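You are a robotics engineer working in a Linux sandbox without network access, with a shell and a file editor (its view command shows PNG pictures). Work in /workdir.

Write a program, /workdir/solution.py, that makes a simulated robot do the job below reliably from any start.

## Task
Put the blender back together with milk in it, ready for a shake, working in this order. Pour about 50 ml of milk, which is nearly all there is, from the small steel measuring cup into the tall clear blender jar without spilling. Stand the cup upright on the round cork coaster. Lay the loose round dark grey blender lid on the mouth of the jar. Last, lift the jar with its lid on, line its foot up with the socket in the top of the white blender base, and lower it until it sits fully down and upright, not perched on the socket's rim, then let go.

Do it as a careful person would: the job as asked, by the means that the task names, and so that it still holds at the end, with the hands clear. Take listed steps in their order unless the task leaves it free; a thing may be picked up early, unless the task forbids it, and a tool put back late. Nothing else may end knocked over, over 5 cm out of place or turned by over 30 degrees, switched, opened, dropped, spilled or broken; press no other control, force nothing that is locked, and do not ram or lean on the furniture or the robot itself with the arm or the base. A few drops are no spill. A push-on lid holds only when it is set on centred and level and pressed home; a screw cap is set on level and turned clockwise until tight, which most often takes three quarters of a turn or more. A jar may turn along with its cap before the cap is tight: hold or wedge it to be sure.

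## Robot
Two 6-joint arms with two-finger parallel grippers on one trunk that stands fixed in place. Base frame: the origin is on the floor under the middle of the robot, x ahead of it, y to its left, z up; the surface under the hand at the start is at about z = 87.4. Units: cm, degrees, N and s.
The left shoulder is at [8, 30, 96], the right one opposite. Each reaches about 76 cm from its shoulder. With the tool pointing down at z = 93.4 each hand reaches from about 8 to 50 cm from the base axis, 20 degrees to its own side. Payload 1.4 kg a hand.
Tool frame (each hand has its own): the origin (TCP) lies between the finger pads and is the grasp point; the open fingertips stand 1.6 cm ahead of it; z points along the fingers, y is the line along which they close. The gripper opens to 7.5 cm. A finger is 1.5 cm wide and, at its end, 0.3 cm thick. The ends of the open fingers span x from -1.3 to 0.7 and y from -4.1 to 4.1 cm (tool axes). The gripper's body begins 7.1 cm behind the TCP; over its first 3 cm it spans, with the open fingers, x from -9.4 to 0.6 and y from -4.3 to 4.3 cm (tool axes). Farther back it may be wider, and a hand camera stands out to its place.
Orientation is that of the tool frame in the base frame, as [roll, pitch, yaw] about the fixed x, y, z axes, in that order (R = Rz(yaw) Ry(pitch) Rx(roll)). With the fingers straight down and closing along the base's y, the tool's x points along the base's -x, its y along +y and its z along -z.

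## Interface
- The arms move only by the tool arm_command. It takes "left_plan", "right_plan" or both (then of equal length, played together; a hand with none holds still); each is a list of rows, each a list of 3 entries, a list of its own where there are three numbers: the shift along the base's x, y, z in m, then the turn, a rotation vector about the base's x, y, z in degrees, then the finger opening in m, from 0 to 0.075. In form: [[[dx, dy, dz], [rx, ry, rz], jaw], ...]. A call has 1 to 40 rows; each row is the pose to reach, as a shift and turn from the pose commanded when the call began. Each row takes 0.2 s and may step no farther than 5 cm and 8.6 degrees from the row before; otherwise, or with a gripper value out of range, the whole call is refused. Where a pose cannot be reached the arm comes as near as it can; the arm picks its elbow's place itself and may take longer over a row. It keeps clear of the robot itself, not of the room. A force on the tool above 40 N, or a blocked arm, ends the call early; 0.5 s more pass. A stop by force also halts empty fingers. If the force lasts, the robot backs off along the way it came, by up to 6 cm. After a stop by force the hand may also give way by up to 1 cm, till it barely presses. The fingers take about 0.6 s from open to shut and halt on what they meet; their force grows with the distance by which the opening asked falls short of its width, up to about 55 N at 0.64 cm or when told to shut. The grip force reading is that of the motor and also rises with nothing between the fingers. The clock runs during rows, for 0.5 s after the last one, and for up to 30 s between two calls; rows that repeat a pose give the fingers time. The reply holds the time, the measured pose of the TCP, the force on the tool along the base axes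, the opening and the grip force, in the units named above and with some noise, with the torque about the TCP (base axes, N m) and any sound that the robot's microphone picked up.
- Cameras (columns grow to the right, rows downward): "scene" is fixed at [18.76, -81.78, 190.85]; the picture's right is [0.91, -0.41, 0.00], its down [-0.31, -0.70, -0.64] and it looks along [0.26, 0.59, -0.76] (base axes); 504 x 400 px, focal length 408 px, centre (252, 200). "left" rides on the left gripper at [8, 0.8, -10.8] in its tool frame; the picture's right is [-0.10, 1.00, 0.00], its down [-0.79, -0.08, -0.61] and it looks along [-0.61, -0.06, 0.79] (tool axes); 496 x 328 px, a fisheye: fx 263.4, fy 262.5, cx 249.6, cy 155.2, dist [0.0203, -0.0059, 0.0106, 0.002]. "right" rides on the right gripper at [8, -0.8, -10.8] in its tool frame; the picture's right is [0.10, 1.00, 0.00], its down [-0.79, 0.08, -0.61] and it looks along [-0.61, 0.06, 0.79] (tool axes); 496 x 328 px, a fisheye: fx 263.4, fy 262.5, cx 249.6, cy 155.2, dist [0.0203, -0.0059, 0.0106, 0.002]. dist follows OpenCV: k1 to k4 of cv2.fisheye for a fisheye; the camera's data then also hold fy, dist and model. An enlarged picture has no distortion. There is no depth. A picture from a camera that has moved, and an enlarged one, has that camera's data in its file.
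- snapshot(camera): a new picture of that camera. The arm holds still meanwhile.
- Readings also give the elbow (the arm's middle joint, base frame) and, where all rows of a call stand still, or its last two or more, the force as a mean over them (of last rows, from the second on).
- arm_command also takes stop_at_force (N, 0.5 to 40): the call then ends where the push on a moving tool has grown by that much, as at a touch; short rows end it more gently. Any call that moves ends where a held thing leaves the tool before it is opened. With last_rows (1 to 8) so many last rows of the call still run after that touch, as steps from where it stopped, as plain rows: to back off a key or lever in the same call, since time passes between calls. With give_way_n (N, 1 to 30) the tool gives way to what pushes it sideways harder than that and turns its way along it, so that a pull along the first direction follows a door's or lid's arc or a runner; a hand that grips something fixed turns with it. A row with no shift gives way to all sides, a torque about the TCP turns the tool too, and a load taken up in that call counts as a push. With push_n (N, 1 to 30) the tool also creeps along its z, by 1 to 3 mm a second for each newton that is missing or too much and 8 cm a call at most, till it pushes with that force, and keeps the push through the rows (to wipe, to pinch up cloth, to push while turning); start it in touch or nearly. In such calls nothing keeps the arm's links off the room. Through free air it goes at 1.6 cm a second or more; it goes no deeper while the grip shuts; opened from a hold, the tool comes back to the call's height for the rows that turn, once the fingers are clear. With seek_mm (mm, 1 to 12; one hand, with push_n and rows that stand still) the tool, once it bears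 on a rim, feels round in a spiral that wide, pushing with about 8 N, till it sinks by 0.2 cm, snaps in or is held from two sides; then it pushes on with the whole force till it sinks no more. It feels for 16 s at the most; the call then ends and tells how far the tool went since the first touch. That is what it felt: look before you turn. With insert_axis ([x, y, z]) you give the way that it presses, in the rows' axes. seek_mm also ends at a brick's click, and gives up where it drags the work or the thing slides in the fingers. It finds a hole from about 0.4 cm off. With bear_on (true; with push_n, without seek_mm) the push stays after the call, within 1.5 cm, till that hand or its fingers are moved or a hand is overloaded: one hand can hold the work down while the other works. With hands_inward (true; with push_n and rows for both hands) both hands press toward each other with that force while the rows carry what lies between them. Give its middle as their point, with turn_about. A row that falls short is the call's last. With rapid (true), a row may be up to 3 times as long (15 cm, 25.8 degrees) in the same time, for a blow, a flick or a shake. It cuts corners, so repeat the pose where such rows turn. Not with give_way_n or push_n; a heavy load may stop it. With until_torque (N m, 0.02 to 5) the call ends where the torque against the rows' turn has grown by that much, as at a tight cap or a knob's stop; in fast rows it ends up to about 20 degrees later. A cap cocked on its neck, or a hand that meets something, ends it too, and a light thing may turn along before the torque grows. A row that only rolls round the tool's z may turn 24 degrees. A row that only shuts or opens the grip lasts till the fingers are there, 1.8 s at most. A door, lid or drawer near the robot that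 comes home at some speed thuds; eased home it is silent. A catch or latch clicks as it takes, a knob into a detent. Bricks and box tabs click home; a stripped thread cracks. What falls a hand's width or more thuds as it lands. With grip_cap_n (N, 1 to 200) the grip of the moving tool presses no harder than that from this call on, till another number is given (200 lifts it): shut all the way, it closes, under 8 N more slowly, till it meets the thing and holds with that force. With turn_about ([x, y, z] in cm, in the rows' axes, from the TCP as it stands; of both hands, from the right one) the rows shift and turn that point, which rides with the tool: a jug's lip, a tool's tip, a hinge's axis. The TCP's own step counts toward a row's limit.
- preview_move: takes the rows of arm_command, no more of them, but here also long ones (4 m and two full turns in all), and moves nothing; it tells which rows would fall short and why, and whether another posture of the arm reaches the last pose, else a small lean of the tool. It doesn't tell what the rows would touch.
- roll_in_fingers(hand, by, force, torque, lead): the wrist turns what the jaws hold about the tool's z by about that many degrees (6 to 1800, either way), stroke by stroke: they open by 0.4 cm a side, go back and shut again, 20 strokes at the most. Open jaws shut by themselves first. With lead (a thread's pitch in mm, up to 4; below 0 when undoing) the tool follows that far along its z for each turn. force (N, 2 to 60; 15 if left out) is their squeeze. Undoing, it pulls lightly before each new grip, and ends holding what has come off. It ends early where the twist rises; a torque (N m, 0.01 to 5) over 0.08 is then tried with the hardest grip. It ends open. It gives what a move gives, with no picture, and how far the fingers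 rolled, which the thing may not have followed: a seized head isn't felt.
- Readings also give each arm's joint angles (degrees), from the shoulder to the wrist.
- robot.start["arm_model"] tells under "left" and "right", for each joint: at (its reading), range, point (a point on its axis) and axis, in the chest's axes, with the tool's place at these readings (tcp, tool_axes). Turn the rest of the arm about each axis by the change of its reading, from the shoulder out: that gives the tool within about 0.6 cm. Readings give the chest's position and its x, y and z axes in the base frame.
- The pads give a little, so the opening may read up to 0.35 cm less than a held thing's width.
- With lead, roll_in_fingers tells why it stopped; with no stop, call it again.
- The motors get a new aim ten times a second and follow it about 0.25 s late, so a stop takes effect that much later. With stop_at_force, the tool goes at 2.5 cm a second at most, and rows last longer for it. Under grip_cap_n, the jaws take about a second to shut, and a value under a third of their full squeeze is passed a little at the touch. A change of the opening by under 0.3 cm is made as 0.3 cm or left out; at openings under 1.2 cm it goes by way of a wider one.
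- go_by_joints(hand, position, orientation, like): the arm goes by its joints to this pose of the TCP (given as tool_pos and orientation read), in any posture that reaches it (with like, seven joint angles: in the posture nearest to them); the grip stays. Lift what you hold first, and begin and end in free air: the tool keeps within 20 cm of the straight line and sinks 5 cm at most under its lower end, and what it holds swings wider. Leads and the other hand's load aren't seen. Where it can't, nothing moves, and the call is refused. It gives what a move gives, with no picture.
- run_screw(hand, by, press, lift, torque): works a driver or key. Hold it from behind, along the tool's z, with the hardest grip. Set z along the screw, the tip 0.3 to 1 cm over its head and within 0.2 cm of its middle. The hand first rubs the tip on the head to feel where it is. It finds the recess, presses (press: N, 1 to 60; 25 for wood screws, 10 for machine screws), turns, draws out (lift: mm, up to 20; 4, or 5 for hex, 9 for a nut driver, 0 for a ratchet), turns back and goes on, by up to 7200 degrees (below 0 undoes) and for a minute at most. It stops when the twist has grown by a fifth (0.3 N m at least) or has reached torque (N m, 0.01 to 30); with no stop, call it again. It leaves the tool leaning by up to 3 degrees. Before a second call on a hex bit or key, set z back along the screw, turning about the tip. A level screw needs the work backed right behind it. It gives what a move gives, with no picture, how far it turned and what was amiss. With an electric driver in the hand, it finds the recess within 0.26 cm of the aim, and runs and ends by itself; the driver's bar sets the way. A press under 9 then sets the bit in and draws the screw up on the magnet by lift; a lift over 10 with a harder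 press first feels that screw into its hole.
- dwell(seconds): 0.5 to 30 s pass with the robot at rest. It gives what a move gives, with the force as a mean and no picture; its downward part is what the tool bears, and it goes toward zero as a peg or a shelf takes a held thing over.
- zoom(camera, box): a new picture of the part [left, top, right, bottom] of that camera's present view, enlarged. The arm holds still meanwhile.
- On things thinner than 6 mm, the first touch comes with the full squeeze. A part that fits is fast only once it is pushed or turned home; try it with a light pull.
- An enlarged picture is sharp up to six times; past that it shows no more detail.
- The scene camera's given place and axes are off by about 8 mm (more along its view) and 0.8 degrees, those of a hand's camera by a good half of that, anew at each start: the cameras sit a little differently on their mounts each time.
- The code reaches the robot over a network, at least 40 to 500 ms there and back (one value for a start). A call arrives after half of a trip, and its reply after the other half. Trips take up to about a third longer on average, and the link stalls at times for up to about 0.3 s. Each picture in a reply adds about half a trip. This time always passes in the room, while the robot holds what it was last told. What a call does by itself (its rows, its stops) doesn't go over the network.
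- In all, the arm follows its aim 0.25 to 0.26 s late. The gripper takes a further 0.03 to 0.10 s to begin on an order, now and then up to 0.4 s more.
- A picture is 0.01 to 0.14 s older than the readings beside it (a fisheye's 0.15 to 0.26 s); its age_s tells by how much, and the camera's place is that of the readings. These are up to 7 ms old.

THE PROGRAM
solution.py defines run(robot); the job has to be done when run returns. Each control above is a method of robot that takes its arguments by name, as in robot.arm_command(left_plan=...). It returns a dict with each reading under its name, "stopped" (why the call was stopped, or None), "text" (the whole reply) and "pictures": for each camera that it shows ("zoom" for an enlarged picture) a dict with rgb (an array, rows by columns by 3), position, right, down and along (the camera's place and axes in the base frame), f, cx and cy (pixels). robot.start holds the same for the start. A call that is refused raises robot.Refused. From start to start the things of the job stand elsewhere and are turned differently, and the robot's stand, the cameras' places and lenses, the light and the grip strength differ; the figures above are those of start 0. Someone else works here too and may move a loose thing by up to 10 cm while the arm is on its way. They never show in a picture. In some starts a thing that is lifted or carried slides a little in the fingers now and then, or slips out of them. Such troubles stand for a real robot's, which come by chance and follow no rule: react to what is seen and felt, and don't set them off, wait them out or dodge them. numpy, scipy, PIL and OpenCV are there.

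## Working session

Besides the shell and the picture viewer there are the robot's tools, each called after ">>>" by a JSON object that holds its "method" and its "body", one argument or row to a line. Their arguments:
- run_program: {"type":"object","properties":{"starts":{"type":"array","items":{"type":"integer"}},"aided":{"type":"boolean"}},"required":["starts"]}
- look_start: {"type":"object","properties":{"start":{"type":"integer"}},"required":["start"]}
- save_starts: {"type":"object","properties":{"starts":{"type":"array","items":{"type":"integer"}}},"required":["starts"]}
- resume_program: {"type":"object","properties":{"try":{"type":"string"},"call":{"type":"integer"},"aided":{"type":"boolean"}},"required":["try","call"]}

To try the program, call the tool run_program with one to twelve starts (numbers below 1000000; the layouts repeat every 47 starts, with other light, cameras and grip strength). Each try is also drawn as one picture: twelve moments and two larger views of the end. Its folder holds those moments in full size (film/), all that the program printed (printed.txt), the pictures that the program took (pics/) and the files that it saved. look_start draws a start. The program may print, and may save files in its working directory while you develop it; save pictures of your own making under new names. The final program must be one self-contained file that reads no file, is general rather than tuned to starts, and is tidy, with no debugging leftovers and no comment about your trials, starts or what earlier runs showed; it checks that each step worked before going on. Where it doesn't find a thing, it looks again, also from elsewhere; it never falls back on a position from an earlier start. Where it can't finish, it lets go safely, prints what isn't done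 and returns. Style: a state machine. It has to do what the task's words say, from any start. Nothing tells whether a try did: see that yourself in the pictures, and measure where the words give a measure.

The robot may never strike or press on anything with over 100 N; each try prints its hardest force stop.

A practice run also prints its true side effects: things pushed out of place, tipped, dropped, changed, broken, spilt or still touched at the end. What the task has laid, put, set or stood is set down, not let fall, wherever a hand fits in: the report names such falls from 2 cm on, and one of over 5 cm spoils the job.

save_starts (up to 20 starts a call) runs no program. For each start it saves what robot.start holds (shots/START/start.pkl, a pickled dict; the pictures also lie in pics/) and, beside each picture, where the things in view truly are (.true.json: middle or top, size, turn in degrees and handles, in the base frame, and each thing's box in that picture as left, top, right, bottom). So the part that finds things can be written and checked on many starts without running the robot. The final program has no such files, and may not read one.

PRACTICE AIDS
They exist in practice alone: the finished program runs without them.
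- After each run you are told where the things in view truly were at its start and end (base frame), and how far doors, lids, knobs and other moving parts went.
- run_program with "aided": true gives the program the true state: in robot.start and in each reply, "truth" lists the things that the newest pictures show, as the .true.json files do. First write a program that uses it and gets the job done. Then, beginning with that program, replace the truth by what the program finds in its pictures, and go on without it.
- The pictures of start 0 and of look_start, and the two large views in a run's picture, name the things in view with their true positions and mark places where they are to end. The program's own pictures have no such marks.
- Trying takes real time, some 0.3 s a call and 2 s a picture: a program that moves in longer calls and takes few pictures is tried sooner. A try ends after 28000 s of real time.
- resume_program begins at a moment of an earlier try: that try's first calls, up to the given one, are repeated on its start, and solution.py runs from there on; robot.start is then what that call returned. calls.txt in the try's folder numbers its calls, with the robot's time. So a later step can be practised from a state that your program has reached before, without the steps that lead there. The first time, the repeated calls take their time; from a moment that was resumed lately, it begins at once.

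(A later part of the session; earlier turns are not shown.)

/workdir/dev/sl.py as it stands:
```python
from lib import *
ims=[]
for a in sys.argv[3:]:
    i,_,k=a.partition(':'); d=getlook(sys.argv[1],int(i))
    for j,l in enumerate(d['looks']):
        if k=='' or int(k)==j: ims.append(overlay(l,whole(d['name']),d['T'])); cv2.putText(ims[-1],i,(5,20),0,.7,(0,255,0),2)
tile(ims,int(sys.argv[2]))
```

>>> {"method": "run_program", "body": {
  "starts": [2,3,4,6,7,9,10,11,13,14,15,16],
  "aided": true
}}

```text
start 2: the program ran to its end; ended at 509 s after 387 calls; force stops 0; side effects: none; picture: runs/039_start2/film.png
truly, at the start (base frame, cm): measuring cup middle [43.0, -24.0, 94.0], turned 155.0 degrees; blender jar middle [51.0, -0.4, 102.4], turned 87.0 degrees; cork coaster middle [50.4, 17.3, 91.6], turned 156.0 degrees; blender jar lid middle [50.0, -40.0, 93.5], turned -180.0 degrees; blender base jar seat top [76.5, -16.5, 104.9], turned -80.0 degrees; knotted salt sachet middle [47.5, 48.5, 95.5], turned 180.0 degrees; blender base dial middle [66.7, -18.2, 98.4], turned to 0.0 degrees (shut 0.0, open 140.0); kettle switch middle [69.4, -31.0, 95.2], turned to 0.0 degrees (shut 0.0, open 14.0); pot cupboard right door middle [39.9, 37.1, 48.7], turned to 0.0 degrees (shut 0.0, open 100.0); broccoli floret middle [70.2, 20.8, 100.8], turned -107.0 degrees; broccoli floret middle [68.3, 15.1, 101.3], turned -31.0 degrees; broccoli floret middle [68.2, 18.7, 105.2], turned -104.0 degrees; broccoli floret middle [70.7, 17.2, 97.1], turned 115.0 degrees; breakfast top drawer middle [57.8, -1.7, 70.4], slid to 0.0 (shut 0.0, open 40.0); crumpled freezer bag middle [57.0, 64.0, 93.1], turned 180.0 degrees; broccoli floret middle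 [71.4, 13.5, 96.0], turned -87.0 degrees
truly, at the end (base frame, cm): measuring cup middle [47.0, 15.8, 94.5], turned -159.0 degrees; blender jar middle [74.5, -18.3, 115.9], turned 44.0 degrees; cork coaster middle [50.5, 17.3, 91.6], turned 156.0 degrees; blender jar lid middle [76.3, -16.5, 128.4], turned 150.0 degrees; aluminium dutch pot lid middle [-7.3, -66.5, 104.8], turned -155.0 degrees; aluminium dutch pot middle [-7.3, -66.5, 97.7], turned -155.0 degrees
truly, parts that move: blender base dial turns from 0 (shut) to 140 (open) degrees: 0 at the start, 0 to 0 on the way, 0 at the end; kettle switch turns from 0 (shut) to 14 (open) degrees: 0 at the start, 0 to 0 on the way, 0 at the end; pot cupboard right door turns from 0 (shut) to 100 (open) degrees: 0 at the start, 0 to 0 on the way, 0 at the end; breakfast top drawer slides from 0 (shut) to 400 (open) mm: 0 at the start, 0 to 0 on the way, 0 at the end; kettle lid turns from 0 (shut) to 82 (open) degrees: -0 at the start, -0 to -0 on the way, -0 at the end; toaster browning dial turns from 0 (shut) to 250 (open) degrees: 100 at the start, 100 to 100 on the way, 100 at the end; toaster cancel button slides from 0 (shut) to 2 (open) mm: -0 at the start, -0 to -0 on the way, -0 at the end; toaster lever slides from 0 (shut) to 74 (open) mm: -0 at the start, -0 to -0 on the way, -0 at the end
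About 53 of 62 ml are in the jar.
The blender is ready.

start 3: the program ran to its end; ended at 496 s after 401 calls; force stops 0; side effects: none; picture: runs/039_start3/film.png
truly, at the start (base frame, cm): measuring cup middle [50.4, -25.2, 94.0], turned 1.0 degrees; blender jar middle [46.8, -2.9, 102.4], turned -39.0 degrees; cork coaster middle [53.5, 19.0, 91.6], turned 54.0 degrees; blender jar lid middle [50.0, -40.0, 93.5], turned -180.0 degrees; blender base jar seat top [76.5, -16.5, 104.9], turned -80.0 degrees; knotted salt sachet middle [47.5, 48.5, 95.5], turned 180.0 degrees; blender base dial middle [66.7, -18.2, 98.4], turned to 0.0 degrees (shut 0.0, open 140.0); kettle switch middle [69.4, -31.0, 95.2], turned to 0.0 degrees (shut 0.0, open 14.0); pot cupboard right door middle [39.9, 37.1, 48.7], turned to 0.0 degrees (shut 0.0, open 100.0); broccoli floret middle [68.2, 18.7, 105.2], turned -104.0 degrees; broccoli floret middle [68.3, 15.1, 101.3], turned -31.0 degrees; crumpled freezer bag middle [57.0, 64.0, 93.1], turned 180.0 degrees; breakfast top drawer middle [57.8, -1.7, 70.4], slid to 0.0 (shut 0.0, open 40.0); broccoli floret middle [71.4, 13.5, 96.0], turned -87.0 degrees
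truly, at the end (base frame, cm): measuring cup middle [50.5, 17.7, 94.5], turned -152.0 degrees; blender jar middle [74.3, -15.1, 115.9], turned -29.0 degrees; cork coaster middle [54.0, 19.6, 91.6], turned 53.0 degrees; blender jar lid middle [76.6, -16.4, 128.4], turned -60.0 degrees; blender base jar seat top [76.5, -16.5, 104.9], turned -80.0 degrees; aluminium dutch pot middle [-7.3, -66.5, 97.7], turned -155.0 degrees; aluminium dutch pot lid middle [-7.3, -66.5, 104.8], turned -155.0 degrees; knotted salt sachet middle [47.5, 48.5, 95.5], turned 180.0 degrees; coffee carafe middle [46.1, -76.3, 104.2], turned 138.0 degrees
truly, parts that move: blender base dial turns from 0 (shut) to 140 (open) degrees: 0 at the start, 0 to 0 on the way, 0 at the end; kettle switch turns from 0 (shut) to 14 (open) degrees: 0 at the start, 0 to 0 on the way, 0 at the end; pot cupboard right door turns from 0 (shut) to 100 (open) degrees: 0 at the start, 0 to 0 on the way, 0 at the end; breakfast top drawer slides from 0 (shut) to 400 (open) mm: 0 at the start, 0 to 0 on the way, 0 at the end; coffee maker brew button slides from 0 (shut) to 3 (open) mm: -0 at the start, -0 to -0 on the way, -0 at the end; kettle lid turns from 0 (shut) to 82 (open) degrees: -0 at the start, -0 to -0 on the way, -0 at the end; toaster cancel button slides from 0 (shut) to 2 (open) mm: -0 at the start, -0 to -0 on the way, -0 at the end; toaster browning dial turns from 0 (shut) to 250 (open) degrees: 100 at the start, 100 to 100 on the way, 100 at the end
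About 49 of 67 ml are in the jar.
place_jar: stopped in row 3 (right hand): the arm was blocked; the commanded pose is now the measured one
The blender is ready.

start 4: the program ran to its end; ended at 534 s after 378 calls; force stops 0; side effects: none; picture: runs/039_start4/film.png
truly, at the start (base frame, cm): measuring cup middle [51.2, -21.0, 94.0], turned -3.0 degrees; blender jar middle [50.9, -1.4, 102.4], turned 88.0 degrees; cork coaster middle [49.8, 24.1, 91.6], turned 127.0 degrees; blender jar lid middle [50.0, -40.0, 93.5], turned -180.0 degrees; blender base jar seat top [76.5, -16.5, 104.9], turned -80.0 degrees; knotted salt sachet middle [47.5, 48.5, 95.5], turned 180.0 degrees; blender base dial middle [66.7, -18.2, 98.4], turned to 0.0 degrees (shut 0.0, open 140.0); kettle switch middle [69.4, -31.0, 95.2], turned to 0.0 degrees (shut 0.0, open 14.0); pot cupboard right door middle [39.9, 37.1, 48.7], turned to 0.0 degrees (shut 0.0, open 100.0); broccoli floret middle [70.2, 20.8, 100.8], turned -107.0 degrees; broccoli floret middle [68.2, 18.7, 105.2], turned -104.0 degrees; broccoli floret middle [68.3, 15.1, 101.3], turned -31.0 degrees; breakfast top drawer middle [57.8, -1.7, 70.4], slid to 0.0 (shut 0.0, open 40.0); crumpled freezer bag middle [57.0, 64.0, 93.1], turned 180.0 degrees
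truly, at the end (base frame, cm): measuring cup middle [47.2, 21.0, 94.5], turned -137.0 degrees; blender jar middle [74.1, -15.9, 115.9], turned -15.0 degrees; cork coaster middle [50.0, 24.3, 91.6], turned 126.0 degrees; blender jar lid middle [76.6, -16.6, 128.4], turned -151.0 degrees; aluminium dutch pot middle [-7.3, -66.5, 97.7], turned -155.0 degrees; aluminium dutch pot lid middle [-7.3, -66.5, 104.8], turned -155.0 degrees; coffee carafe middle [46.1, -76.3, 104.2], turned 138.0 degrees
truly, parts that move: blender base dial turns from 0 (shut) to 140 (open) degrees: 0 at the start, 0 to 0 on the way, 0 at the end; kettle switch turns from 0 (shut) to 14 (open) degrees: 0 at the start, 0 to 0 on the way, 0 at the end; pot cupboard right door turns from 0 (shut) to 100 (open) degrees: 0 at the start, 0 to 0 on the way, 0 at the end; breakfast top drawer slides from 0 (shut) to 400 (open) mm: 0 at the start, 0 to 0 on the way, 0 at the end; coffee maker brew button slides from 0 (shut) to 3 (open) mm: -0 at the start, -0 to -0 on the way, -0 at the end; kettle lid turns from 0 (shut) to 82 (open) degrees: -0 at the start, -0 to -0 on the way, -0 at the end; toaster cancel button slides from 0 (shut) to 2 (open) mm: -0 at the start, -0 to -0 on the way, -0 at the end; toaster browning dial turns from 0 (shut) to 250 (open) degrees: 100 at the start, 100 to 100 on the way, 100 at the end
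About 51 of 65 ml are in the jar.
The blender is ready.

start 6: the program ran to its end; ended at 548 s after 416 calls; force stops 0; side effects: none; picture: runs/039_start6/film.png
truly, at the start (base frame, cm): measuring cup middle [44.5, -17.5, 94.0], turned 174.0 degrees; blender jar middle [47.5, -0.5, 102.4], turned -18.0 degrees; cork coaster middle [49.8, 19.6, 91.6], turned 93.0 degrees; blender jar lid middle [50.0, -40.0, 93.5], turned -180.0 degrees; blender base jar seat top [76.5, -16.5, 104.9], turned -80.0 degrees; knotted salt sachet middle [47.5, 48.5, 95.5], turned 180.0 degrees; blender base dial middle [66.7, -18.2, 98.4], turned to 0.0 degrees (shut 0.0, open 140.0); kettle switch middle [69.4, -31.0, 95.2], turned to 0.0 degrees (shut 0.0, open 14.0); pot cupboard right door middle [39.9, 37.1, 48.7], turned to 0.0 degrees (shut 0.0, open 100.0); broccoli floret middle [70.2, 20.8, 100.8], turned -107.0 degrees; broccoli floret middle [68.2, 18.7, 105.2], turned -104.0 degrees; broccoli floret middle [68.3, 15.1, 101.3], turned -31.0 degrees; crumpled freezer bag middle [57.0, 64.0, 93.1], turned 180.0 degrees; breakfast top drawer middle [57.8, -1.7, 70.4], slid to 0.0 (shut 0.0, open 40.0); broccoli floret middle [70.0, 10.7, 98.8], turned 165.0 degrees
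truly, at the end (base frame, cm): measuring cup middle [47.5, 17.6, 94.5], turned -135.0 degrees; blender jar middle [73.8, -15.7, 115.9], turned -16.0 degrees; cork coaster middle [50.5, 20.3, 91.6], turned 93.0 degrees; blender jar lid middle [76.3, -16.5, 128.4], turned -134.0 degrees; aluminium dutch pot lid middle [-7.3, -66.5, 104.8], turned -155.0 degrees; aluminium dutch pot middle [-7.3, -66.5, 97.7], turned -155.0 degrees; coffee maker brew button middle [41.0, -70.0, 118.6], slid to -0.0 (shut 0.0, open 0.3); coffee carafe middle [46.1, -76.3, 104.2], turned 138.0 degrees
truly, parts that move: blender base dial turns from 0 (shut) to 140 (open) degrees: 0 at the start, 0 to 0 on the way, 0 at the end; kettle switch turns from 0 (shut) to 14 (open) degrees: 0 at the start, 0 to 0 on the way, 0 at the end; pot cupboard right door turns from 0 (shut) to 100 (open) degrees: 0 at the start, 0 to 0 on the way, 0 at the end; breakfast top drawer slides from 0 (shut) to 400 (open) mm: 0 at the start, 0 to 0 on the way, 0 at the end; coffee maker brew button slides from 0 (shut) to 3 (open) mm: -0 at the start, -0 to -0 on the way, -0 at the end; kettle lid turns from 0 (shut) to 82 (open) degrees: -0 at the start, -0 to -0 on the way, -0 at the end; toaster cancel button slides from 0 (shut) to 2 (open) mm: -0 at the start, -0 to -0 on the way, -0 at the end; toaster browning dial turns from 0 (shut) to 250 (open) degrees: 100 at the start, 100 to 100 on the way, 100 at the end
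calibrate: the jar has moved
About 37 of 64 ml are in the jar.
About 48 of 64 ml are in the jar.
The blender is ready.

start 7: the program ran to its end; ended at 581 s after 425 calls; force stops 0; side effects: none; picture: runs/039_start7/film.png
truly, at the start (base frame, cm): measuring cup middle [41.9, -29.7, 94.0], turned 168.0 degrees; blender jar middle [44.4, -7.5, 102.4], turned 73.0 degrees; cork coaster middle [44.3, 15.3, 91.6], turned 87.0 degrees; blender jar lid middle [45.0, -45.0, 93.5], turned -180.0 degrees; blender base jar seat top [71.5, -21.5, 104.9], turned -80.0 degrees; knotted salt sachet middle [42.5, 43.5, 95.5], turned 180.0 degrees; broccoli floret middle [63.2, 13.7, 105.2], turned -104.0 degrees; crumpled freezer bag middle [52.0, 59.0, 93.1], turned 180.0 degrees; broccoli floret middle [63.3, 10.1, 101.3], turned -31.0 degrees; coffee carafe middle [41.1, -81.3, 104.2], turned 138.0 degrees; broccoli floret middle [69.1, 16.6, 102.7], turned 177.0 degrees; broccoli floret middle [67.5, 11.4, 103.8], turned 90.0 degrees; small cutting board middle [51.0, 63.5, 91.6], turned -180.0 degrees; broccoli floret middle [65.0, 5.7, 98.8], turned 165.0 degrees; broccoli floret middle [66.2, 6.6, 103.2], turned -129.0 degrees; kettle switch middle [64.4, -36.0, 95.2], turned to 0.0 degrees (shut 0.0, open 14.0)
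truly, at the end (base frame, cm): measuring cup middle [41.1, 14.1, 94.5], turned -150.0 degrees; blender jar middle [69.5, -19.7, 115.9], turned -45.0 degrees; cork coaster middle [44.7, 15.6, 91.6], turned 87.0 degrees; blender jar lid middle [71.4, -21.5, 128.4], turned -119.0 degrees; knotted salt sachet middle [42.5, 43.5, 95.5], turned 180.0 degrees; aluminium dutch pot lid middle [-12.3, -71.5, 104.8], turned -155.0 degrees; aluminium dutch pot middle [-12.3, -71.5, 97.7], turned -155.0 degrees; crumpled freezer bag middle [52.0, 59.0, 93.1], turned 180.0 degrees; small cutting board middle [51.0, 63.5, 91.6], turned -180.0 degrees
truly, parts that move: kettle switch turns from 0 (shut) to 14 (open) degrees: 0 at the start, 0 to 0 on the way, 0 at the end; coffee maker brew button slides from 0 (shut) to 3 (open) mm: -0 at the start, -0 to -0 on the way, -0 at the end; blender base dial turns from 0 (shut) to 140 (open) degrees: 0 at the start, 0 to 0 on the way, 0 at the end; kettle lid turns from 0 (shut) to 82 (open) degrees: -0 at the start, -0 to -0 on the way, -0 at the end; toaster cancel button slides from 0 (shut) to 2 (open) mm: -0 at the start, -0 to -0 on the way, -0 at the end; toaster browning dial turns from 0 (shut) to 250 (open) degrees: 100 at the start, 100 to 100 on the way, 100 at the end; breakfast top drawer slides from 0 (shut) to 400 (open) mm: 0 at the start, 0 to 0 on the way, 0 at the end; toaster lever slides from 0 (shut) to 74 (open) mm: -0 at the start, -0 to -0 on the way, -0 at the end
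About 49 of 63 ml are in the jar.
take_lid: stopped in row 3 (right hand): the held thing left the tool; the commanded pose is now the measured one
lay_lid: the lid does not lie flat on the jar
The blender is ready.

start 9: the program ran to its end; ended at 470 s after 359 calls; force stops 0; side effects: none; picture: runs/039_start9/film.png
truly, at the start (base frame, cm): measuring cup middle [42.9, -26.9, 94.0], turned 40.0 degrees; blender jar middle [39.7, -6.4, 102.4], turned -16.0 degrees; cork coaster middle [36.6, 18.7, 91.6], turned 131.0 degrees; blender jar lid middle [45.0, -45.0, 93.5], turned -180.0 degrees; blender base jar seat top [71.5, -21.5, 104.9], turned -80.0 degrees; knotted salt sachet middle [42.5, 43.5, 95.5], turned 180.0 degrees; broccoli floret middle [63.2, 13.7, 105.2], turned -104.0 degrees; crumpled freezer bag middle [52.0, 59.0, 93.1], turned 180.0 degrees; broccoli floret middle [63.3, 10.1, 101.3], turned -31.0 degrees; coffee carafe middle [41.1, -81.3, 104.2], turned 138.0 degrees; broccoli floret middle [69.1, 16.6, 102.7], turned 177.0 degrees; small cutting board middle [51.0, 63.5, 91.6], turned -180.0 degrees; broccoli floret middle [67.5, 11.4, 103.8], turned 90.0 degrees; broccoli floret middle [65.0, 5.7, 98.8], turned 165.0 degrees; broccoli floret middle [66.2, 6.6, 103.2], turned -129.0 degrees; kettle switch middle [64.4, -36.0, 95.2], turned to 0.0 degrees (shut 0.0, open 14.0)
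truly, at the end (base frame, cm): measuring cup middle [34.0, 21.8, 94.5], turned 133.0 degrees; blender jar middle [69.6, -19.5, 115.9], turned -45.0 degrees; cork coaster middle [36.8, 18.6, 91.6], turned 131.0 degrees; blender jar lid middle [71.5, -21.3, 128.4], turned -153.0 degrees; blender base jar seat top [71.5, -21.5, 104.9], turned -80.0 degrees; knotted salt sachet middle [42.5, 43.5, 95.5], turned 180.0 degrees; aluminium dutch pot middle [-12.3, -71.5, 97.7], turned -155.0 degrees; aluminium dutch pot lid middle [-12.3, -71.5, 104.8], turned -155.0 degrees; crumpled freezer bag middle [52.0, 59.0, 93.1], turned 180.0 degrees; small cutting board middle [51.0, 63.5, 91.6], turned -180.0 degrees
truly, parts that move: kettle switch turns from 0 (shut) to 14 (open) degrees: 0 at the start, 0 to 0 on the way, 0 at the end; blender base dial turns from 0 (shut) to 140 (open) degrees: 0 at the start, 0 to 0 on the way, 0 at the end; coffee maker brew button slides from 0 (shut) to 3 (open) mm: -0 at the start, -0 to -0 on the way, -0 at the end; kettle lid turns from 0 (shut) to 82 (open) degrees: -0 at the start, -0 to -0 on the way, -0 at the end; toaster cancel button slides from 0 (shut) to 2 (open) mm: -0 at the start, -0 to -0 on the way, -0 at the end; breakfast top drawer slides from 0 (shut) to 400 (open) mm: 0 at the start, 0 to 0 on the way, 0 at the end; toaster browning dial turns from 0 (shut) to 250 (open) degrees: 100 at the start, 100 to 100 on the way, 100 at the end; toaster lever slides from 0 (shut) to 74 (open) mm: -0 at the start, -0 to -0 on the way, -0 at the end
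take_cup: the cup has slipped out of the fingers
recover: stopped in row 1 (right hand): the held thing left the tool; the commanded pose is now the measured one
pour: there is no free way for the cup
About 47 of 68 ml are in the jar.
The blender is ready.

start 10: the program ran to its end; ended at 522 s after 412 calls; force stops 0; side effects: none; picture: runs/039_start10/film.png
truly, at the start (base frame, cm): measuring cup middle [51.5, -31.9, 94.0], turned 34.0 degrees; blender jar middle [46.8, -11.0, 102.4], turned -13.0 degrees; cork coaster middle [48.7, 12.3, 91.6], turned 179.0 degrees; blender jar lid middle [50.0, -50.0, 93.5], turned -180.0 degrees; blender base jar seat top [76.5, -26.5, 104.9], turned -80.0 degrees; knotted salt sachet middle [47.5, 38.5, 95.5], turned 180.0 degrees; crumpled freezer bag middle [57.0, 54.0, 93.1], turned 180.0 degrees; coffee carafe middle [46.1, -86.3, 104.2], turned 138.0 degrees; small cutting board middle [56.0, 58.5, 91.6], turned -180.0 degrees; corner cupboard door middle [25.3, -69.9, 48.7], turned to 0.0 degrees (shut 0.0, open 100.0); pot cupboard right door middle [39.9, 27.1, 48.7], turned to 0.0 degrees (shut 0.0, open 100.0)
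truly, at the end (base frame, cm): measuring cup middle [45.0, 10.0, 94.5], turned -150.0 degrees; blender jar middle [74.8, -24.6, 115.9], turned -45.0 degrees; cork coaster middle [48.9, 12.5, 91.6], turned 179.0 degrees; blender jar lid middle [76.6, -26.4, 128.4], turned -119.0 degrees; knotted salt sachet middle [47.5, 38.5, 95.5], turned 180.0 degrees; aluminium dutch pot lid middle [-7.3, -76.5, 104.8], turned -155.0 degrees; aluminium dutch pot middle [-7.3, -76.5, 97.7], turned -155.0 degrees
truly, parts that move: corner cupboard door turns from 0 (shut) to 100 (open) degrees: 0 at the start, 0 to 0 on the way, 0 at the end; pot cupboard right door turns from 0 (shut) to 100 (open) degrees: 0 at the start, 0 to 0 on the way, 0 at the end; blender base dial turns from 0 (shut) to 140 (open) degrees: 0 at the start, 0 to 0 on the way, 0 at the end; kettle switch turns from 0 (shut) to 14 (open) degrees: 0 at the start, 0 to 0 on the way, 0 at the end; breakfast top drawer slides from 0 (shut) to 400 (open) mm: 0 at the start, 0 to 0 on the way, 0 at the end; kettle lid turns from 0 (shut) to 82 (open) degrees: -0 at the start, -0 to -0 on the way, -0 at the end; toaster browning dial turns from 0 (shut) to 250 (open) degrees: 100 at the start, 100 to 100 on the way, 100 at the end; toaster lever slides from 0 (shut) to 74 (open) mm: -0 at the start, -0 to -0 on the way, -0 at the end
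About 49 of 64 ml are in the jar.
The blender is ready.

start 11: the program ran to its end; ended at 535 s after 328 calls; force stops 0; side effects: none; picture: runs/039_start11/film.png
truly, at the start (base frame, cm): measuring cup middle [48.9, -18.0, 94.0], turned -156.0 degrees; blender jar middle [46.4, 1.3, 102.4], turned -21.0 degrees; cork coaster middle [47.6, 19.4, 91.6], turned 26.0 degrees; blender jar lid middle [50.0, -40.0, 93.5], turned -180.0 degrees; blender base jar seat top [76.5, -16.5, 104.9], turned -80.0 degrees; knotted salt sachet middle [47.5, 48.5, 95.5], turned 180.0 degrees; blender base dial middle [66.7, -18.2, 98.4], turned to 0.0 degrees (shut 0.0, open 140.0); kettle switch middle [69.4, -31.0, 95.2], turned to 0.0 degrees (shut 0.0, open 14.0); pot cupboard right door middle [39.9, 37.1, 48.7], turned to 0.0 degrees (shut 0.0, open 100.0); broccoli floret middle [68.2, 18.7, 105.2], turned -104.0 degrees; broccoli floret middle [70.2, 20.8, 100.8], turned -107.0 degrees; broccoli floret middle [68.3, 15.1, 101.3], turned -31.0 degrees; breakfast top drawer middle [57.8, -1.7, 70.4], slid to 0.0 (shut 0.0, open 40.0); crumpled freezer bag middle [57.0, 64.0, 93.1], turned 180.0 degrees; broccoli floret middle [71.4, 13.5, 96.0], turned -87.0 degrees
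truly, at the end (base frame, cm): measuring cup middle [44.2, 17.7, 94.5], turned -151.0 degrees; blender jar middle [74.2, -15.0, 115.9], turned -30.0 degrees; cork coaster middle [47.9, 19.7, 91.6], turned 26.0 degrees; blender jar lid middle [76.5, -16.4, 128.4], turned -104.0 degrees; aluminium dutch pot middle [-7.3, -66.5, 97.7], turned -155.0 degrees; aluminium dutch pot lid middle [-7.3, -66.5, 104.8], turned -155.0 degrees; knotted salt sachet middle [47.5, 48.5, 95.5], turned 180.0 degrees
truly, parts that move: blender base dial turns from 0 (shut) to 140 (open) degrees: 0 at the start, 0 to 0 on the way, 0 at the end; kettle switch turns from 0 (shut) to 14 (open) degrees: 0 at the start, 0 to 0 on the way, 0 at the end; pot cupboard right door turns from 0 (shut) to 100 (open) degrees: 0 at the start, 0 to 0 on the way, 0 at the end; breakfast top drawer slides from 0 (shut) to 400 (open) mm: 0 at the start, 0 to 0 on the way, 0 at the end; coffee maker brew button slides from 0 (shut) to 3 (open) mm: -0 at the start, -0 to -0 on the way, -0 at the end; kettle lid turns from 0 (shut) to 82 (open) degrees: -0 at the start, -0 to -0 on the way, -0 at the end; toaster cancel button slides from 0 (shut) to 2 (open) mm: -0 at the start, -0 to -0 on the way, -0 at the end; toaster lever slides from 0 (shut) to 74 (open) mm: -0 at the start, -0 to -0 on the way, -0 at the end
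About 56 of 67 ml are in the jar.
The blender is ready.

start 13: the program ran to its end; ended at 612 s after 386 calls; force stops 0; side effects: none; picture: runs/039_start13/film.png
truly, at the start (base frame, cm): measuring cup middle [50.6, -22.2, 94.0], turned 97.0 degrees; blender jar middle [51.0, -0.7, 102.4], turned -87.0 degrees; cork coaster middle [41.8, 24.5, 91.6], turned -162.0 degrees; blender jar lid middle [50.0, -40.0, 93.5], turned -180.0 degrees; blender base jar seat top [76.5, -16.5, 104.9], turned -80.0 degrees; knotted salt sachet middle [47.5, 48.5, 95.5], turned 180.0 degrees; blender base dial middle [66.7, -18.2, 98.4], turned to 0.0 degrees (shut 0.0, open 140.0); kettle switch middle [69.4, -31.0, 95.2], turned to 0.0 degrees (shut 0.0, open 14.0); pot cupboard right door middle [39.9, 37.1, 48.7], turned to 0.0 degrees (shut 0.0, open 100.0); broccoli floret middle [68.2, 18.7, 105.2], turned -104.0 degrees; broccoli floret middle [68.3, 15.1, 101.3], turned -31.0 degrees; crumpled freezer bag middle [57.0, 64.0, 93.1], turned 180.0 degrees; breakfast top drawer middle [57.8, -1.7, 70.4], slid to 0.0 (shut 0.0, open 40.0); broccoli floret middle [71.4, 13.5, 96.0], turned -87.0 degrees; broccoli floret middle [70.0, 10.7, 98.8], turned 165.0 degrees
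truly, at the end (base frame, cm): measuring cup middle [39.1, 22.4, 94.5], turned -135.0 degrees; blender jar middle [74.1, -15.3, 115.9], turned -29.0 degrees; cork coaster middle [41.9, 24.8, 91.6], turned -162.0 degrees; blender jar lid middle [76.4, -16.7, 128.4], turned -158.0 degrees; aluminium dutch pot middle [-7.3, -66.5, 97.7], turned -155.0 degrees; aluminium dutch pot lid middle [-7.3, -66.5, 104.8], turned -155.0 degrees; knotted salt sachet middle [47.5, 48.5, 95.5], turned 180.0 degrees; coffee maker brew button middle [41.0, -70.0, 118.6], slid to -0.0 (shut 0.0, open 0.3)
truly, parts that move: blender base dial turns from 0 (shut) to 140 (open) degrees: 0 at the start, 0 to 0 on the way, 0 at the end; kettle switch turns from 0 (shut) to 14 (open) degrees: 0 at the start, 0 to 0 on the way, 0 at the end; pot cupboard right door turns from 0 (shut) to 100 (open) degrees: 0 at the start, 0 to 0 on the way, 0 at the end; breakfast top drawer slides from 0 (shut) to 400 (open) mm: 0 at the start, 0 to 0 on the way, 0 at the end; coffee maker brew button slides from 0 (shut) to 3 (open) mm: -0 at the start, -0 to -0 on the way, -0 at the end; toaster cancel button slides from 0 (shut) to 2 (open) mm: -0 at the start, -0 to -0 on the way, -0 at the end; kettle lid turns from 0 (shut) to 82 (open) degrees: -0 at the start, -0 to -0 on the way, -0 at the end; toaster browning dial turns from 0 (shut) to 250 (open) degrees: 100 at the start, 100 to 100 on the way, 100 at the end
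About 47 of 66 ml are in the jar.
place_jar: stopped in row 1 (right hand): the arm was blocked; the commanded pose is now the measured one
The blender is ready.

start 14: the program ran to its end; ended at 550 s after 360 calls; force stops 0; side effects: none; picture: runs/039_start14/film.png
truly, at the start (base frame, cm): measuring cup middle [43.6, -30.4, 94.0], turned -170.0 degrees; blender jar middle [46.6, -16.4, 102.4], turned 6.0 degrees; cork coaster middle [41.8, 16.7, 91.6], turned -102.0 degrees; blender jar lid middle [50.0, -50.0, 93.5], turned -180.0 degrees; blender base jar seat top [76.5, -26.5, 104.9], turned -80.0 degrees; knotted salt sachet middle [47.5, 38.5, 95.5], turned 180.0 degrees; crumpled freezer bag middle [57.0, 54.0, 93.1], turned 180.0 degrees; small cutting board middle [56.0, 58.5, 91.6], turned -180.0 degrees; coffee carafe middle [46.1, -86.3, 104.2], turned 138.0 degrees; coffee maker brew button middle [41.0, -80.0, 118.6], slid to -0.0 (shut 0.0, open 0.3); corner cupboard door middle [25.3, -69.9, 48.7], turned to 0.0 degrees (shut 0.0, open 100.0); pot cupboard right door middle [39.9, 27.1, 48.7], turned to 0.0 degrees (shut 0.0, open 100.0)
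truly, at the end (base frame, cm): measuring cup middle [38.5, 15.0, 94.5], turned -152.0 degrees; blender jar middle [74.7, -24.6, 115.9], turned -44.0 degrees; cork coaster middle [41.9, 16.9, 91.6], turned -102.0 degrees; blender jar lid middle [76.5, -26.4, 128.4], turned -119.0 degrees; blender base jar seat top [76.5, -26.5, 104.9], turned -80.0 degrees; knotted salt sachet middle [47.5, 38.5, 95.5], turned 180.0 degrees; aluminium dutch pot middle [-7.3, -76.5, 97.7], turned -155.0 degrees; aluminium dutch pot lid middle [-7.3, -76.5, 104.8], turned -155.0 degrees; crumpled freezer bag middle [57.0, 54.0, 93.1], turned 180.0 degrees; small cutting board middle [56.0, 58.5, 91.6], turned -180.0 degrees
truly, parts that move: coffee maker brew button slides from 0 (shut) to 3 (open) mm: -0 at the start, -0 to -0 on the way, -0 at the end; corner cupboard door turns from 0 (shut) to 100 (open) degrees: 0 at the start, 0 to 0 on the way, 0 at the end; pot cupboard right door turns from 0 (shut) to 100 (open) degrees: 0 at the start, 0 to 0 on the way, 0 at the end; blender base dial turns from 0 (shut) to 140 (open) degrees: 0 at the start, 0 to 0 on the way, 0 at the end; breakfast top drawer slides from 0 (shut) to 400 (open) mm: 0 at the start, 0 to 0 on the way, 0 at the end; kettle switch turns from 0 (shut) to 14 (open) degrees: 0 at the start, 0 to 0 on the way, 0 at the end; kettle lid turns from 0 (shut) to 82 (open) degrees: -0 at the start, -0 to -0 on the way, -0 at the end; toaster browning dial turns from 0 (shut) to 250 (open) degrees: 100 at the start, 100 to 100 on the way, 100 at the end
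calibrate: the jar has moved
About 50 of 63 ml are in the jar.
place_jar: the jar is not where the hand went for it
The blender is ready.

start 15: the program ran to its end; ended at 546 s after 377 calls; force stops 0; side effects: none; picture: runs/039_start15/film.png
truly, at the start (base frame, cm): measuring cup middle [50.0, -20.5, 94.0], turned -59.0 degrees; blender jar middle [54.6, 0.0, 102.4], turned 180.0 degrees; cork coaster middle [53.5, 16.0, 91.6], turned -81.0 degrees; blender jar lid middle [50.0, -40.0, 93.5], turned -180.0 degrees; blender base jar seat top [76.5, -16.5, 104.9], turned -80.0 degrees; knotted salt sachet middle [47.5, 48.5, 95.5], turned 180.0 degrees; blender base dial middle [66.7, -18.2, 98.4], turned to 0.0 degrees (shut 0.0, open 140.0); kettle switch middle [69.4, -31.0, 95.2], turned to 0.0 degrees (shut 0.0, open 14.0); pot cupboard right door middle [39.9, 37.1, 48.7], turned to 0.0 degrees (shut 0.0, open 100.0); broccoli floret middle [70.2, 20.8, 100.8], turned -107.0 degrees; broccoli floret middle [68.2, 18.7, 105.2], turned -104.0 degrees; broccoli floret middle [68.3, 15.1, 101.3], turned -31.0 degrees; crumpled freezer bag middle [57.0, 64.0, 93.1], turned 180.0 degrees; breakfast top drawer middle [57.8, -1.7, 70.4], slid to 0.0 (shut 0.0, open 40.0); broccoli floret middle [71.4, 13.5, 96.0], turned -87.0 degrees
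truly, at the end (base frame, cm): measuring cup middle [49.2, 14.8, 94.5], turned -166.0 degrees; blender jar middle [74.6, -18.1, 115.9], turned 43.0 degrees; cork coaster middle [53.5, 16.0, 91.6], turned -81.0 degrees; blender jar lid middle [76.5, -16.4, 128.4], turned -120.0 degrees; aluminium dutch pot middle [-7.3, -66.5, 97.7], turned -155.0 degrees; aluminium dutch pot lid middle [-7.3, -66.5, 104.8], turned -155.0 degrees; knotted salt sachet middle [47.5, 48.5, 95.5], turned 180.0 degrees
truly, parts that move: blender base dial turns from 0 (shut) to 140 (open) degrees: 0 at the start, 0 to 0 on the way, 0 at the end; kettle switch turns from 0 (shut) to 14 (open) degrees: 0 at the start, 0 to 0 on the way, 0 at the end; pot cupboard right door turns from 0 (shut) to 100 (open) degrees: 0 at the start, 0 to 0 on the way, 0 at the end; breakfast top drawer slides from 0 (shut) to 400 (open) mm: 0 at the start, 0 to 0 on the way, 0 at the end; coffee maker brew button slides from 0 (shut) to 3 (open) mm: -0 at the start, -0 to -0 on the way, -0 at the end; kettle lid turns from 0 (shut) to 82 (open) degrees: -0 at the start, -0 to -0 on the way, -0 at the end; toaster cancel button slides from 0 (shut) to 2 (open) mm: -0 at the start, -0 to -0 on the way, -0 at the end; toaster browning dial turns from 0 (shut) to 250 (open) degrees: 100 at the start, 100 to 100 on the way, 100 at the end
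About 57 of 64 ml are in the jar.
The blender is ready.

start 16: the program ran to its end; ended at 801 s after 593 calls; force stops 0; side effects: none; picture: runs/039_start16/film.png
truly, at the start (base frame, cm): measuring cup middle [51.9, -21.4, 94.0], turned 136.0 degrees; blender jar middle [48.9, -2.3, 102.4], turned -13.0 degrees; cork coaster middle [43.8, 23.2, 91.6], turned 141.0 degrees; blender jar lid middle [50.0, -40.0, 93.5], turned -180.0 degrees; blender base jar seat top [76.5, -16.5, 104.9], turned -80.0 degrees; knotted salt sachet middle [47.5, 48.5, 95.5], turned 180.0 degrees; blender base dial middle [66.7, -18.2, 98.4], turned to 0.0 degrees (shut 0.0, open 140.0); kettle switch middle [69.4, -31.0, 95.2], turned to 0.0 degrees (shut 0.0, open 14.0); pot cupboard right door middle [39.9, 37.1, 48.7], turned to 0.0 degrees (shut 0.0, open 100.0); broccoli floret middle [68.2, 18.7, 105.2], turned -104.0 degrees; broccoli floret middle [68.3, 15.1, 101.3], turned -31.0 degrees; crumpled freezer bag middle [57.0, 64.0, 93.1], turned 180.0 degrees; breakfast top drawer middle [57.8, -1.7, 70.4], slid to 0.0 (shut 0.0, open 40.0); broccoli floret middle [71.4, 13.5, 96.0], turned -87.0 degrees; broccoli floret middle [70.0, 10.7, 98.8], turned 165.0 degrees
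truly, at the end (base frame, cm): measuring cup middle [40.9, 26.1, 94.5], turned 134.0 degrees; blender jar middle [73.9, -16.0, 115.9], turned -15.0 degrees; cork coaster middle [44.0, 23.2, 91.6], turned 141.0 degrees; blender jar lid middle [76.4, -16.6, 128.4], turned -136.0 degrees; aluminium dutch pot lid middle [-7.3, -66.5, 104.8], turned -155.0 degrees; aluminium dutch pot middle [-7.3, -66.5, 97.7], turned -155.0 degrees; knotted salt sachet middle [47.5, 48.5, 95.5], turned 180.0 degrees
truly, parts that move: blender base dial turns from 0 (shut) to 140 (open) degrees: 0 at the start, 0 to 0 on the way, 0 at the end; kettle switch turns from 0 (shut) to 14 (open) degrees: 0 at the start, 0 to 0 on the way, 0 at the end; pot cupboard right door turns from 0 (shut) to 100 (open) degrees: 0 at the start, 0 to 0 on the way, 0 at the end; breakfast top drawer slides from 0 (shut) to 400 (open) mm: 0 at the start, 0 to 0 on the way, 0 at the end; coffee maker brew button slides from 0 (shut) to 3 (open) mm: -0 at the start, -0 to -0 on the way, -0 at the end; kettle lid turns from 0 (shut) to 82 (open) degrees: -0 at the start, -0 to -0 on the way, -0 at the end; toaster lever slides from 0 (shut) to 74 (open) mm: -0 at the start, -0 to -0 on the way, -0 at the end; toaster cancel button slides from 0 (shut) to 2 (open) mm: -0 at the start, -0 to -0 on the way, -0 at the end
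About 46 of 67 ml are in the jar.
lay_lid: the lid does not lie flat on the jar
lay_lid: the lid does not lie flat on the jar
lay_lid: the lid does not lie flat on the jar
lay_lid: the lid does not lie flat on the jar
lay_lid: the lid does not lie flat on the jar
The blender is ready.
```

```bash
cd /workdir; cp -r src dev/src_039; c(){ cut -c1-175; }; echo S3; grep -B6 -A6 "STOPPED" runs/039_start3/log.txt | c; echo S13;  grep -B6 -A6 "STOPPED" runs/039_start13/log.txt | c; echo S16; grep -E "lowered|askew lid|refine jar" runs/039_start16/log.txt | tail -26 | c
```

```text
S3
 297 #223 == place_jar real 665 cpu 75 pics 124
 297 #224 refine jar True (48.76,-4.08,91.40 h140.4 t0.0) d [ 0.14 -0.19  0.  ] [0.37] TRUE [46.8, -2.9, 102.4] y-39.0 t0 z91.4 L32
 297 #224 plan jar 5.1 right b86/l90/z13 (44.02,-7.69,91.40 h135.0 t0.0)
 319 #238 closed 1.5
 321 #243 held jar (48.11,-4.43,92.69 h140.4 t2.4) d [-0.29 -0.29 -0.05] [-0.8  0.2 -0. ] [0.34 0.22] w 1.5 TRUE [46.5, -2.5, 103.3] y-38.0 t2 z91.8 L33
 326 #249 held jar (44.17,-8.00,93.88 h135.9 t1.3) d [ 0.13 -0.08 -0.01] [-0.6  0.   0.9] [0.36 0.25] w 1.5 TRUE [42.5, -6.2, 104.6] y-44.0 t1 z93.4 L34
 332 #252 STOPPED arm_command stopped in row 3 (right hand): the arm was blocked; the commanded pose is now the measured one
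 332 #252 PRINT place_jar: stopped in row 3 (right hand): the arm was blocked; the commanded pose is now the measured one
 332 #252 == recover real 713 cpu 83 pics 137
 336 #257 == place_jar real 718 cpu 83 pics 138
 336 #257 plan jar 4.9 right b86/l90/z13 (44.02,-7.69,91.40 h135.0 t0.0)
 339 #262 held jar (44.38,-7.01,95.04 h134.8 t2.1) d [-0.06  0.03  0.04] [ 0.3 -0.1 -0.8] [0.31 0.28] w 1.5 TRUE [42.4, -5.6, 105.8] y-44.0 t3 z94.2 L35
 343 #266 held jar (44.07,-7.64,93.93 h135.3 t0.2) d [ 0.01  0.09 -0.02] [0.2 0.  0.3] [0.36 0.25] w 1.5 TRUE [42.3, -6.0, 104.6] y-44.0 t1 z93.3 L36
S13
 351 #208 == place_jar real 701 cpu 76 pics 121
 351 #209 refine jar True (50.40,-3.01,91.40 h92.7 t0.0) d [-0.   -0.08  0.  ] [0.37] TRUE [51.0, -0.7, 102.4] y-87.0 t0 z91.4 L32
 351 #209 plan jar 4.7 right b86/l90/z13 (43.70,-8.09,91.40 h120.0 t0.0)
 380 #224 closed 1.48
 384 #228 held jar (50.23,-3.08,92.80 h94.0 t2.0) d [-0.06 -0.08 -0.05] [-0.1  0.1  1. ] [0.29 0.19] w 1.48 TRUE [51.1, -0.4, 103.2] y-87.0 t3 z91.7 L33
 392 #234 held jar (43.59,-7.64,94.10 h118.7 t2.5) d [-0.35  0.47 -0.29] [ 2.3  0.4 -1. ] [0.28 0.24] w 1.48 TRUE [43.0, -6.1, 104.9] y-61.0 t0 z93.9 L34
 400 #237 STOPPED arm_command stopped in row 1 (right hand): the arm was blocked; the commanded pose is now the measured one
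 400 #237 PRINT place_jar: stopped in row 1 (right hand): the arm was blocked; the commanded pose is now the measured one
 400 #237 == recover real 759 cpu 85 pics 134
 406 #242 == place_jar real 765 cpu 85 pics 135
 406 #242 plan jar 4.4 right b86/l90/z13 (43.70,-8.09,91.40 h120.0 t0.0)
 410 #247 held jar (43.54,-8.40,93.77 h120.8 t1.7) d [-0.06 -0.19  0.1 ] [-1.1  0.2  0.4] [0.3  0.22] w 1.48 TRUE [43.0, -6.1, 104.4] y-60.0 t3 z92.8 L35
 423 #253 lowered [ 0.11  0.18 -0.07]
S16
 400 #261 see_askew lid True (45.04,-6.49,113.11 h-0.0 t3.2) d [0.06 0.09 0.31] [0.47 0.3 ] TRUE [44.3, -7.0, 115.2] y-146.0 t4 z112.4 L36
 404 #265 refine jar True (44.93,-6.67,91.40 h152.4 t0.0) d [0. 0. 0.] [0.57] TRUE [41.9, -6.0, 102.4] y-28.0 t0 z91.4 L38
 425 #284 refine jar True (44.98,-6.64,91.40 h152.7 t0.0) d [0.04 0.03 0.  ] [0.44] TRUE [41.9, -6.0, 102.4] y-28.0 t0 z91.4 L40
 439 #294 lowered [0.07 0.08 0.53]
 452 #305 refine jar True (44.95,-6.66,91.40 h152.5 t0.0) d [-0.02 -0.02  0.  ] [0.55] TRUE [41.9, -6.0, 102.4] y-28.0 t0 z91.4 L43
 452 #307 see_askew lid True (45.23,-6.48,113.22 h-0.1 t4.6) d [0.06 0.04 0.42] [0.48 0.34] TRUE [44.5, -7.0, 115.3] y-144.0 t5 z112.5 L44
 457 #311 refine jar True (44.94,-6.68,91.40 h152.3 t0.0) d [-0.02 -0.02  0.  ] [0.56] TRUE [41.9, -6.0, 102.4] y-28.0 t0 z91.4 L46
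 479 #331 refine jar True (44.89,-6.63,91.40 h152.8 t0.0) d [-0.05  0.05  0.  ] [0.43] TRUE [41.9, -6.0, 102.4] y-28.0 t0 z91.4 L48
 489 #337 lowered [0.2  0.02 0.47]
 502 #348 refine jar True (44.93,-6.62,91.40 h152.5 t0.0) d [0.04 0.01 0.  ] [0.56] TRUE [41.9, -6.0, 102.4] y-28.0 t0 z91.4 L50
 502 #350 see_askew lid True (45.16,-6.77,113.09 h-0.0 t3.2) d [-0.01  0.07  0.29] [0.48 0.31] TRUE [44.4, -7.2, 115.2] y-141.0 t4 z112.4 L51
 506 #354 refine jar True (44.94,-6.73,91.40 h152.2 t0.0) d [ 0.01 -0.11  0.  ] [0.55] TRUE [41.9, -6.0, 102.4] y-28.0 t0 z91.4 L53
 531 #377 refine jar True (44.94,-6.69,91.40 h152.3 t0.0) d [0.   0.04 0.  ] [0.44] TRUE [41.9, -6.0, 102.4] y-28.0 t0 z91.4 L55
 545 #386 lowered [0.15 0.02 0.45]
 558 #397 refine jar True (44.96,-6.67,91.40 h150.8 t0.0) d [0.02 0.01 0.  ] [0.58] TRUE [41.9, -6.0, 102.4] y-28.0 t0 z91.4 L58
 558 #399 see_askew lid True (45.20,-6.71,113.13 h-0.0 t3.5) d [-0.04  0.06  0.33] [0.5 0.3] TRUE [44.4, -7.1, 115.2] y-137.0 t4 z112.5 L59
 562 #403 refine jar True (44.95,-6.69,91.40 h150.6 t0.0) d [-0.01 -0.02  0.  ] [0.56] TRUE [41.9, -6.0, 102.4] y-28.0 t0 z91.4 L61
 587 #425 refine jar True (44.93,-6.68,91.40 h152.4 t0.0) d [-0.02  0.01  0.  ] [0.43] TRUE [41.9, -6.0, 102.4] y-28.0 t0 z91.4 L63
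 600 #434 lowered [0.05 0.25 0.71]
 613 #445 refine jar True (44.87,-6.63,91.40 h151.3 t0.0) d [-0.05  0.04  0.  ] [0.54] TRUE [41.8, -5.9, 102.4] y-30.0 t0 z91.4 L66
 613 #447 see_askew lid True (45.04,-6.16,113.28 h-0.1 t4.7) d [-0.09  0.27  0.48] [0.47 0.32] TRUE [44.4, -6.7, 115.3] y-151.0 t5 z112.4 L67
 617 #451 refine jar True (44.83,-6.62,91.40 h151.2 t0.0) d [-0.04  0.01  0.  ] [0.51] TRUE [41.8, -5.9, 102.4] y-30.0 t0 z91.4 L69
 640 #472 refine jar True (44.88,-6.62,91.40 h149.4 t0.0) d [0.05 0.   0.  ] [0.42] TRUE [41.8, -5.9, 102.4] y-30.0 t0 z91.4 L71
 655 #483 lowered [0.05 0.08 0.47]
 668 #494 refine jar True (44.85,-6.64,91.40 h149.2 t0.0) d [-0.03 -0.01  0.  ] [0.55] TRUE [41.8, -5.9, 102.4] y-30.0 t0 z91.4 L74
 668 #496 see_askew lid True (44.99,-6.71,113.09 h-0.0 t2.6) d [-0.07 -0.02  0.29] [0.49 0.29] TRUE [44.3, -7.1, 115.2] y-150.0 t3 z112.7 L75
```

```bash
cd /workdir && c(){ cut -c1-175; }; grep -E "==|held lid|plan lid|lowered" runs/039_start16/log.txt | grep -A9 "== take_lid" | head -24 | c; for s in 2 3 4 6 7 9 10 11 13 14 15; do echo -n "S$s "; grep -A7 "== lay_lid" runs/039_start$s/log.txt | grep -E "lowered|askew" | sed -E 's/^ *[0-9]+ #//; s/see_askew lid True//; s/ d \[.*TRUE//; s/ L[0-9]+//' | tr '\n' ' ' | cut -c1-250; echo; done
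```

```text
 335 #208 == take_lid real 678 cpu 75 pics 119
 335 #210 plan lid 0.3 right hdl52 None
 357 #228 held lid (50.88,-39.66,93.15 h0.7 t1.8) d [-0.01  0.01 -0.14] [-0.8  1.2  0.8] [0.27 0.25] w 3.85 TRUE [50.0, -40.3, 95.4] y180.0 t1 z93.3 L31
 363 #231 == lay_lid real 759 cpu 79 pics 128
 373 #241 held lid (44.80,-7.05,116.06 h32.3 t1.4) d [-0.19 -0.15  0.16] [ 0.8 -0.3 -0.6] [0.3  0.34] w 3.85 TRUE [44.2, -7.5, 118.2] y-148.0 t2 z115.8 L33
 379 #245 held lid (44.93,-6.75,114.50 h32.4 t0.2) d [-0.08 -0.1   0.02] [-0.2  0.  -0.6] [0.32 0.3 ] w 3.85 TRUE [44.4, -7.1, 116.6] y-147.0 t0 z114.4 L34
 387 #248 lowered [-0.01  0.09  0.58]
 400 #261 == recover real 873 cpu 86 pics 140
 404 #263 == take_lid real 881 cpu 86 pics 141
 404 #265 plan lid 0.3 right hdl52 None
 419 #278 held lid (44.97,-6.57,116.06 h0.8 t4.6) d [0.   0.12 0.  ] [ 1.1 -0.3  0.9] [0.35 0.34] w 3.85 TRUE [44.3, -7.1, 118.2] y-146.0 t5 z115.2 L39
 424 #280 == lay_lid real 930 cpu 89 pics 148
 425 #286 held lid (44.99,-6.71,115.21 h2.2 t0.3) d [ 0.06 -0.06 -0.01] [ 0.2  0.2 -0.1] [0.34 0.33] w 3.85 TRUE [44.4, -7.1, 117.3] y-145.0 t0 z115.1 L41
 432 #291 held lid (44.92,-6.65,114.58 h2.7 t0.0) d [-0.07  0.05  0.02] [-0.1 -0.2  0.4] [0.35 0.32] w 3.85 TRUE [44.3, -7.0, 116.6] y-144.0 t0 z114.5 L42
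 439 #294 lowered [0.07 0.08 0.53]
 452 #307 == recover real 1013 cpu 95 pics 158
 457 #309 == take_lid real 1019 cpu 95 pics 159
 457 #311 plan lid 0.2 right hdl52 None
 472 #325 held lid (45.16,-6.54,116.00 h-0.9 t5.1) d [-0.02  0.04 -0.03] [-0.1  0.2 -0.7] [0.34 0.33] w 3.85 TRUE [44.4, -7.0, 118.1] y-144.0 t5 z115.2 L47
 477 #327 == lay_lid real 1070 cpu 98 pics 166
 479 #333 held lid (44.88,-6.44,114.86 h3.2 t0.7) d [-0.09  0.13 -0.01] [0.1 0.1 0.6] [0.33 0.31] w 3.85 TRUE [44.3, -6.8, 116.9] y-141.0 t1 z114.7 L49
 489 #337 lowered [0.2  0.02 0.47]
 502 #350 == recover real 1139 cpu 102 pics 174
 506 #352 == take_lid real 1146 cpu 103 pics 175
S2 299 lowered [0.05 0.07 0.07] 305  (45.68,7.11,112.68 h-0.0 t0.5) [44.7, 6.4, 114.9] y162.0 t0 z112.8 

S3 324 lowered [ 0.01 -0.02 -0.05] 330  (44.40,-6.80,112.65 h-0.0 t0.5) [44.4, -7.3, 114.9] y-75.0 t0 z112.8 

S4 302 lowered [ 0.03 -0.03  0.12] 308  (45.62,-8.52,112.77 h0.0 t1.0) [44.3, -9.4, 114.9] y-123.0 t0 z112.8 

S6 341 lowered [ 0.02 -0.   -0.23] 347  (49.02,-17.51,112.54 h0.0 t0.4) [47.9, -18.2, 114.9] y-162.0 t0 z112.8 

S7 286 lowered [0.1  0.24 0.52] 299  (40.52,-2.35,113.20 h-0.1 t4.5) [39.6, -2.2, 115.3] y-88.0 t4 z112.4 337 lowered [-0.05  0.08  0.56] 350  (40.20,-2.58,113.15 h-0.0 t2.9) [39.4, -2.4, 115.2] y-77.0 t3 z112.7 

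S9 277 lowered [0.2  0.02 0.46] 286  (42.68,-6.99,112.57 h0.0 t0.3) [42.2, -7.1, 114.9] y-124.0 t0 z112.8 

S10 329 lowered [0.02 0.16 0.41] 336  (44.89,-12.98,112.44 h-0.0 t0.5) [44.0, -13.4, 114.9] y-134.0 t0 z112.8 

S11 253 lowered [ 0.05 -0.01  0.  ] 259  (45.07,-7.82,112.74 h-0.0 t0.1) [44.4, -8.2, 114.9] y-118.0 t0 z112.8 

S13 300 lowered [-0.   -0.08  0.17] 306  (44.13,-8.06,112.75 h0.0 t0.3) [44.8, -8.4, 114.9] y170.0 t0 z112.8 

S14 284 lowered [-0.02  0.11 -0.15] 290  (43.36,-8.68,112.61 h-0.0 t0.8) [43.7, -8.6, 114.9] y-75.0 t0 z112.8 

S15 292 lowered [0.08 0.08 0.47] 305  (44.82,-8.09,112.64 h-0.0 t0.3) [44.2, -8.7, 114.9] y-74.0 t0 z112.8 
```

```bash
cd /workdir/dev && export OMP_NUM_THREADS=1 && python sl.py 039_start16 2 36 75
```

```text
(no output)
```

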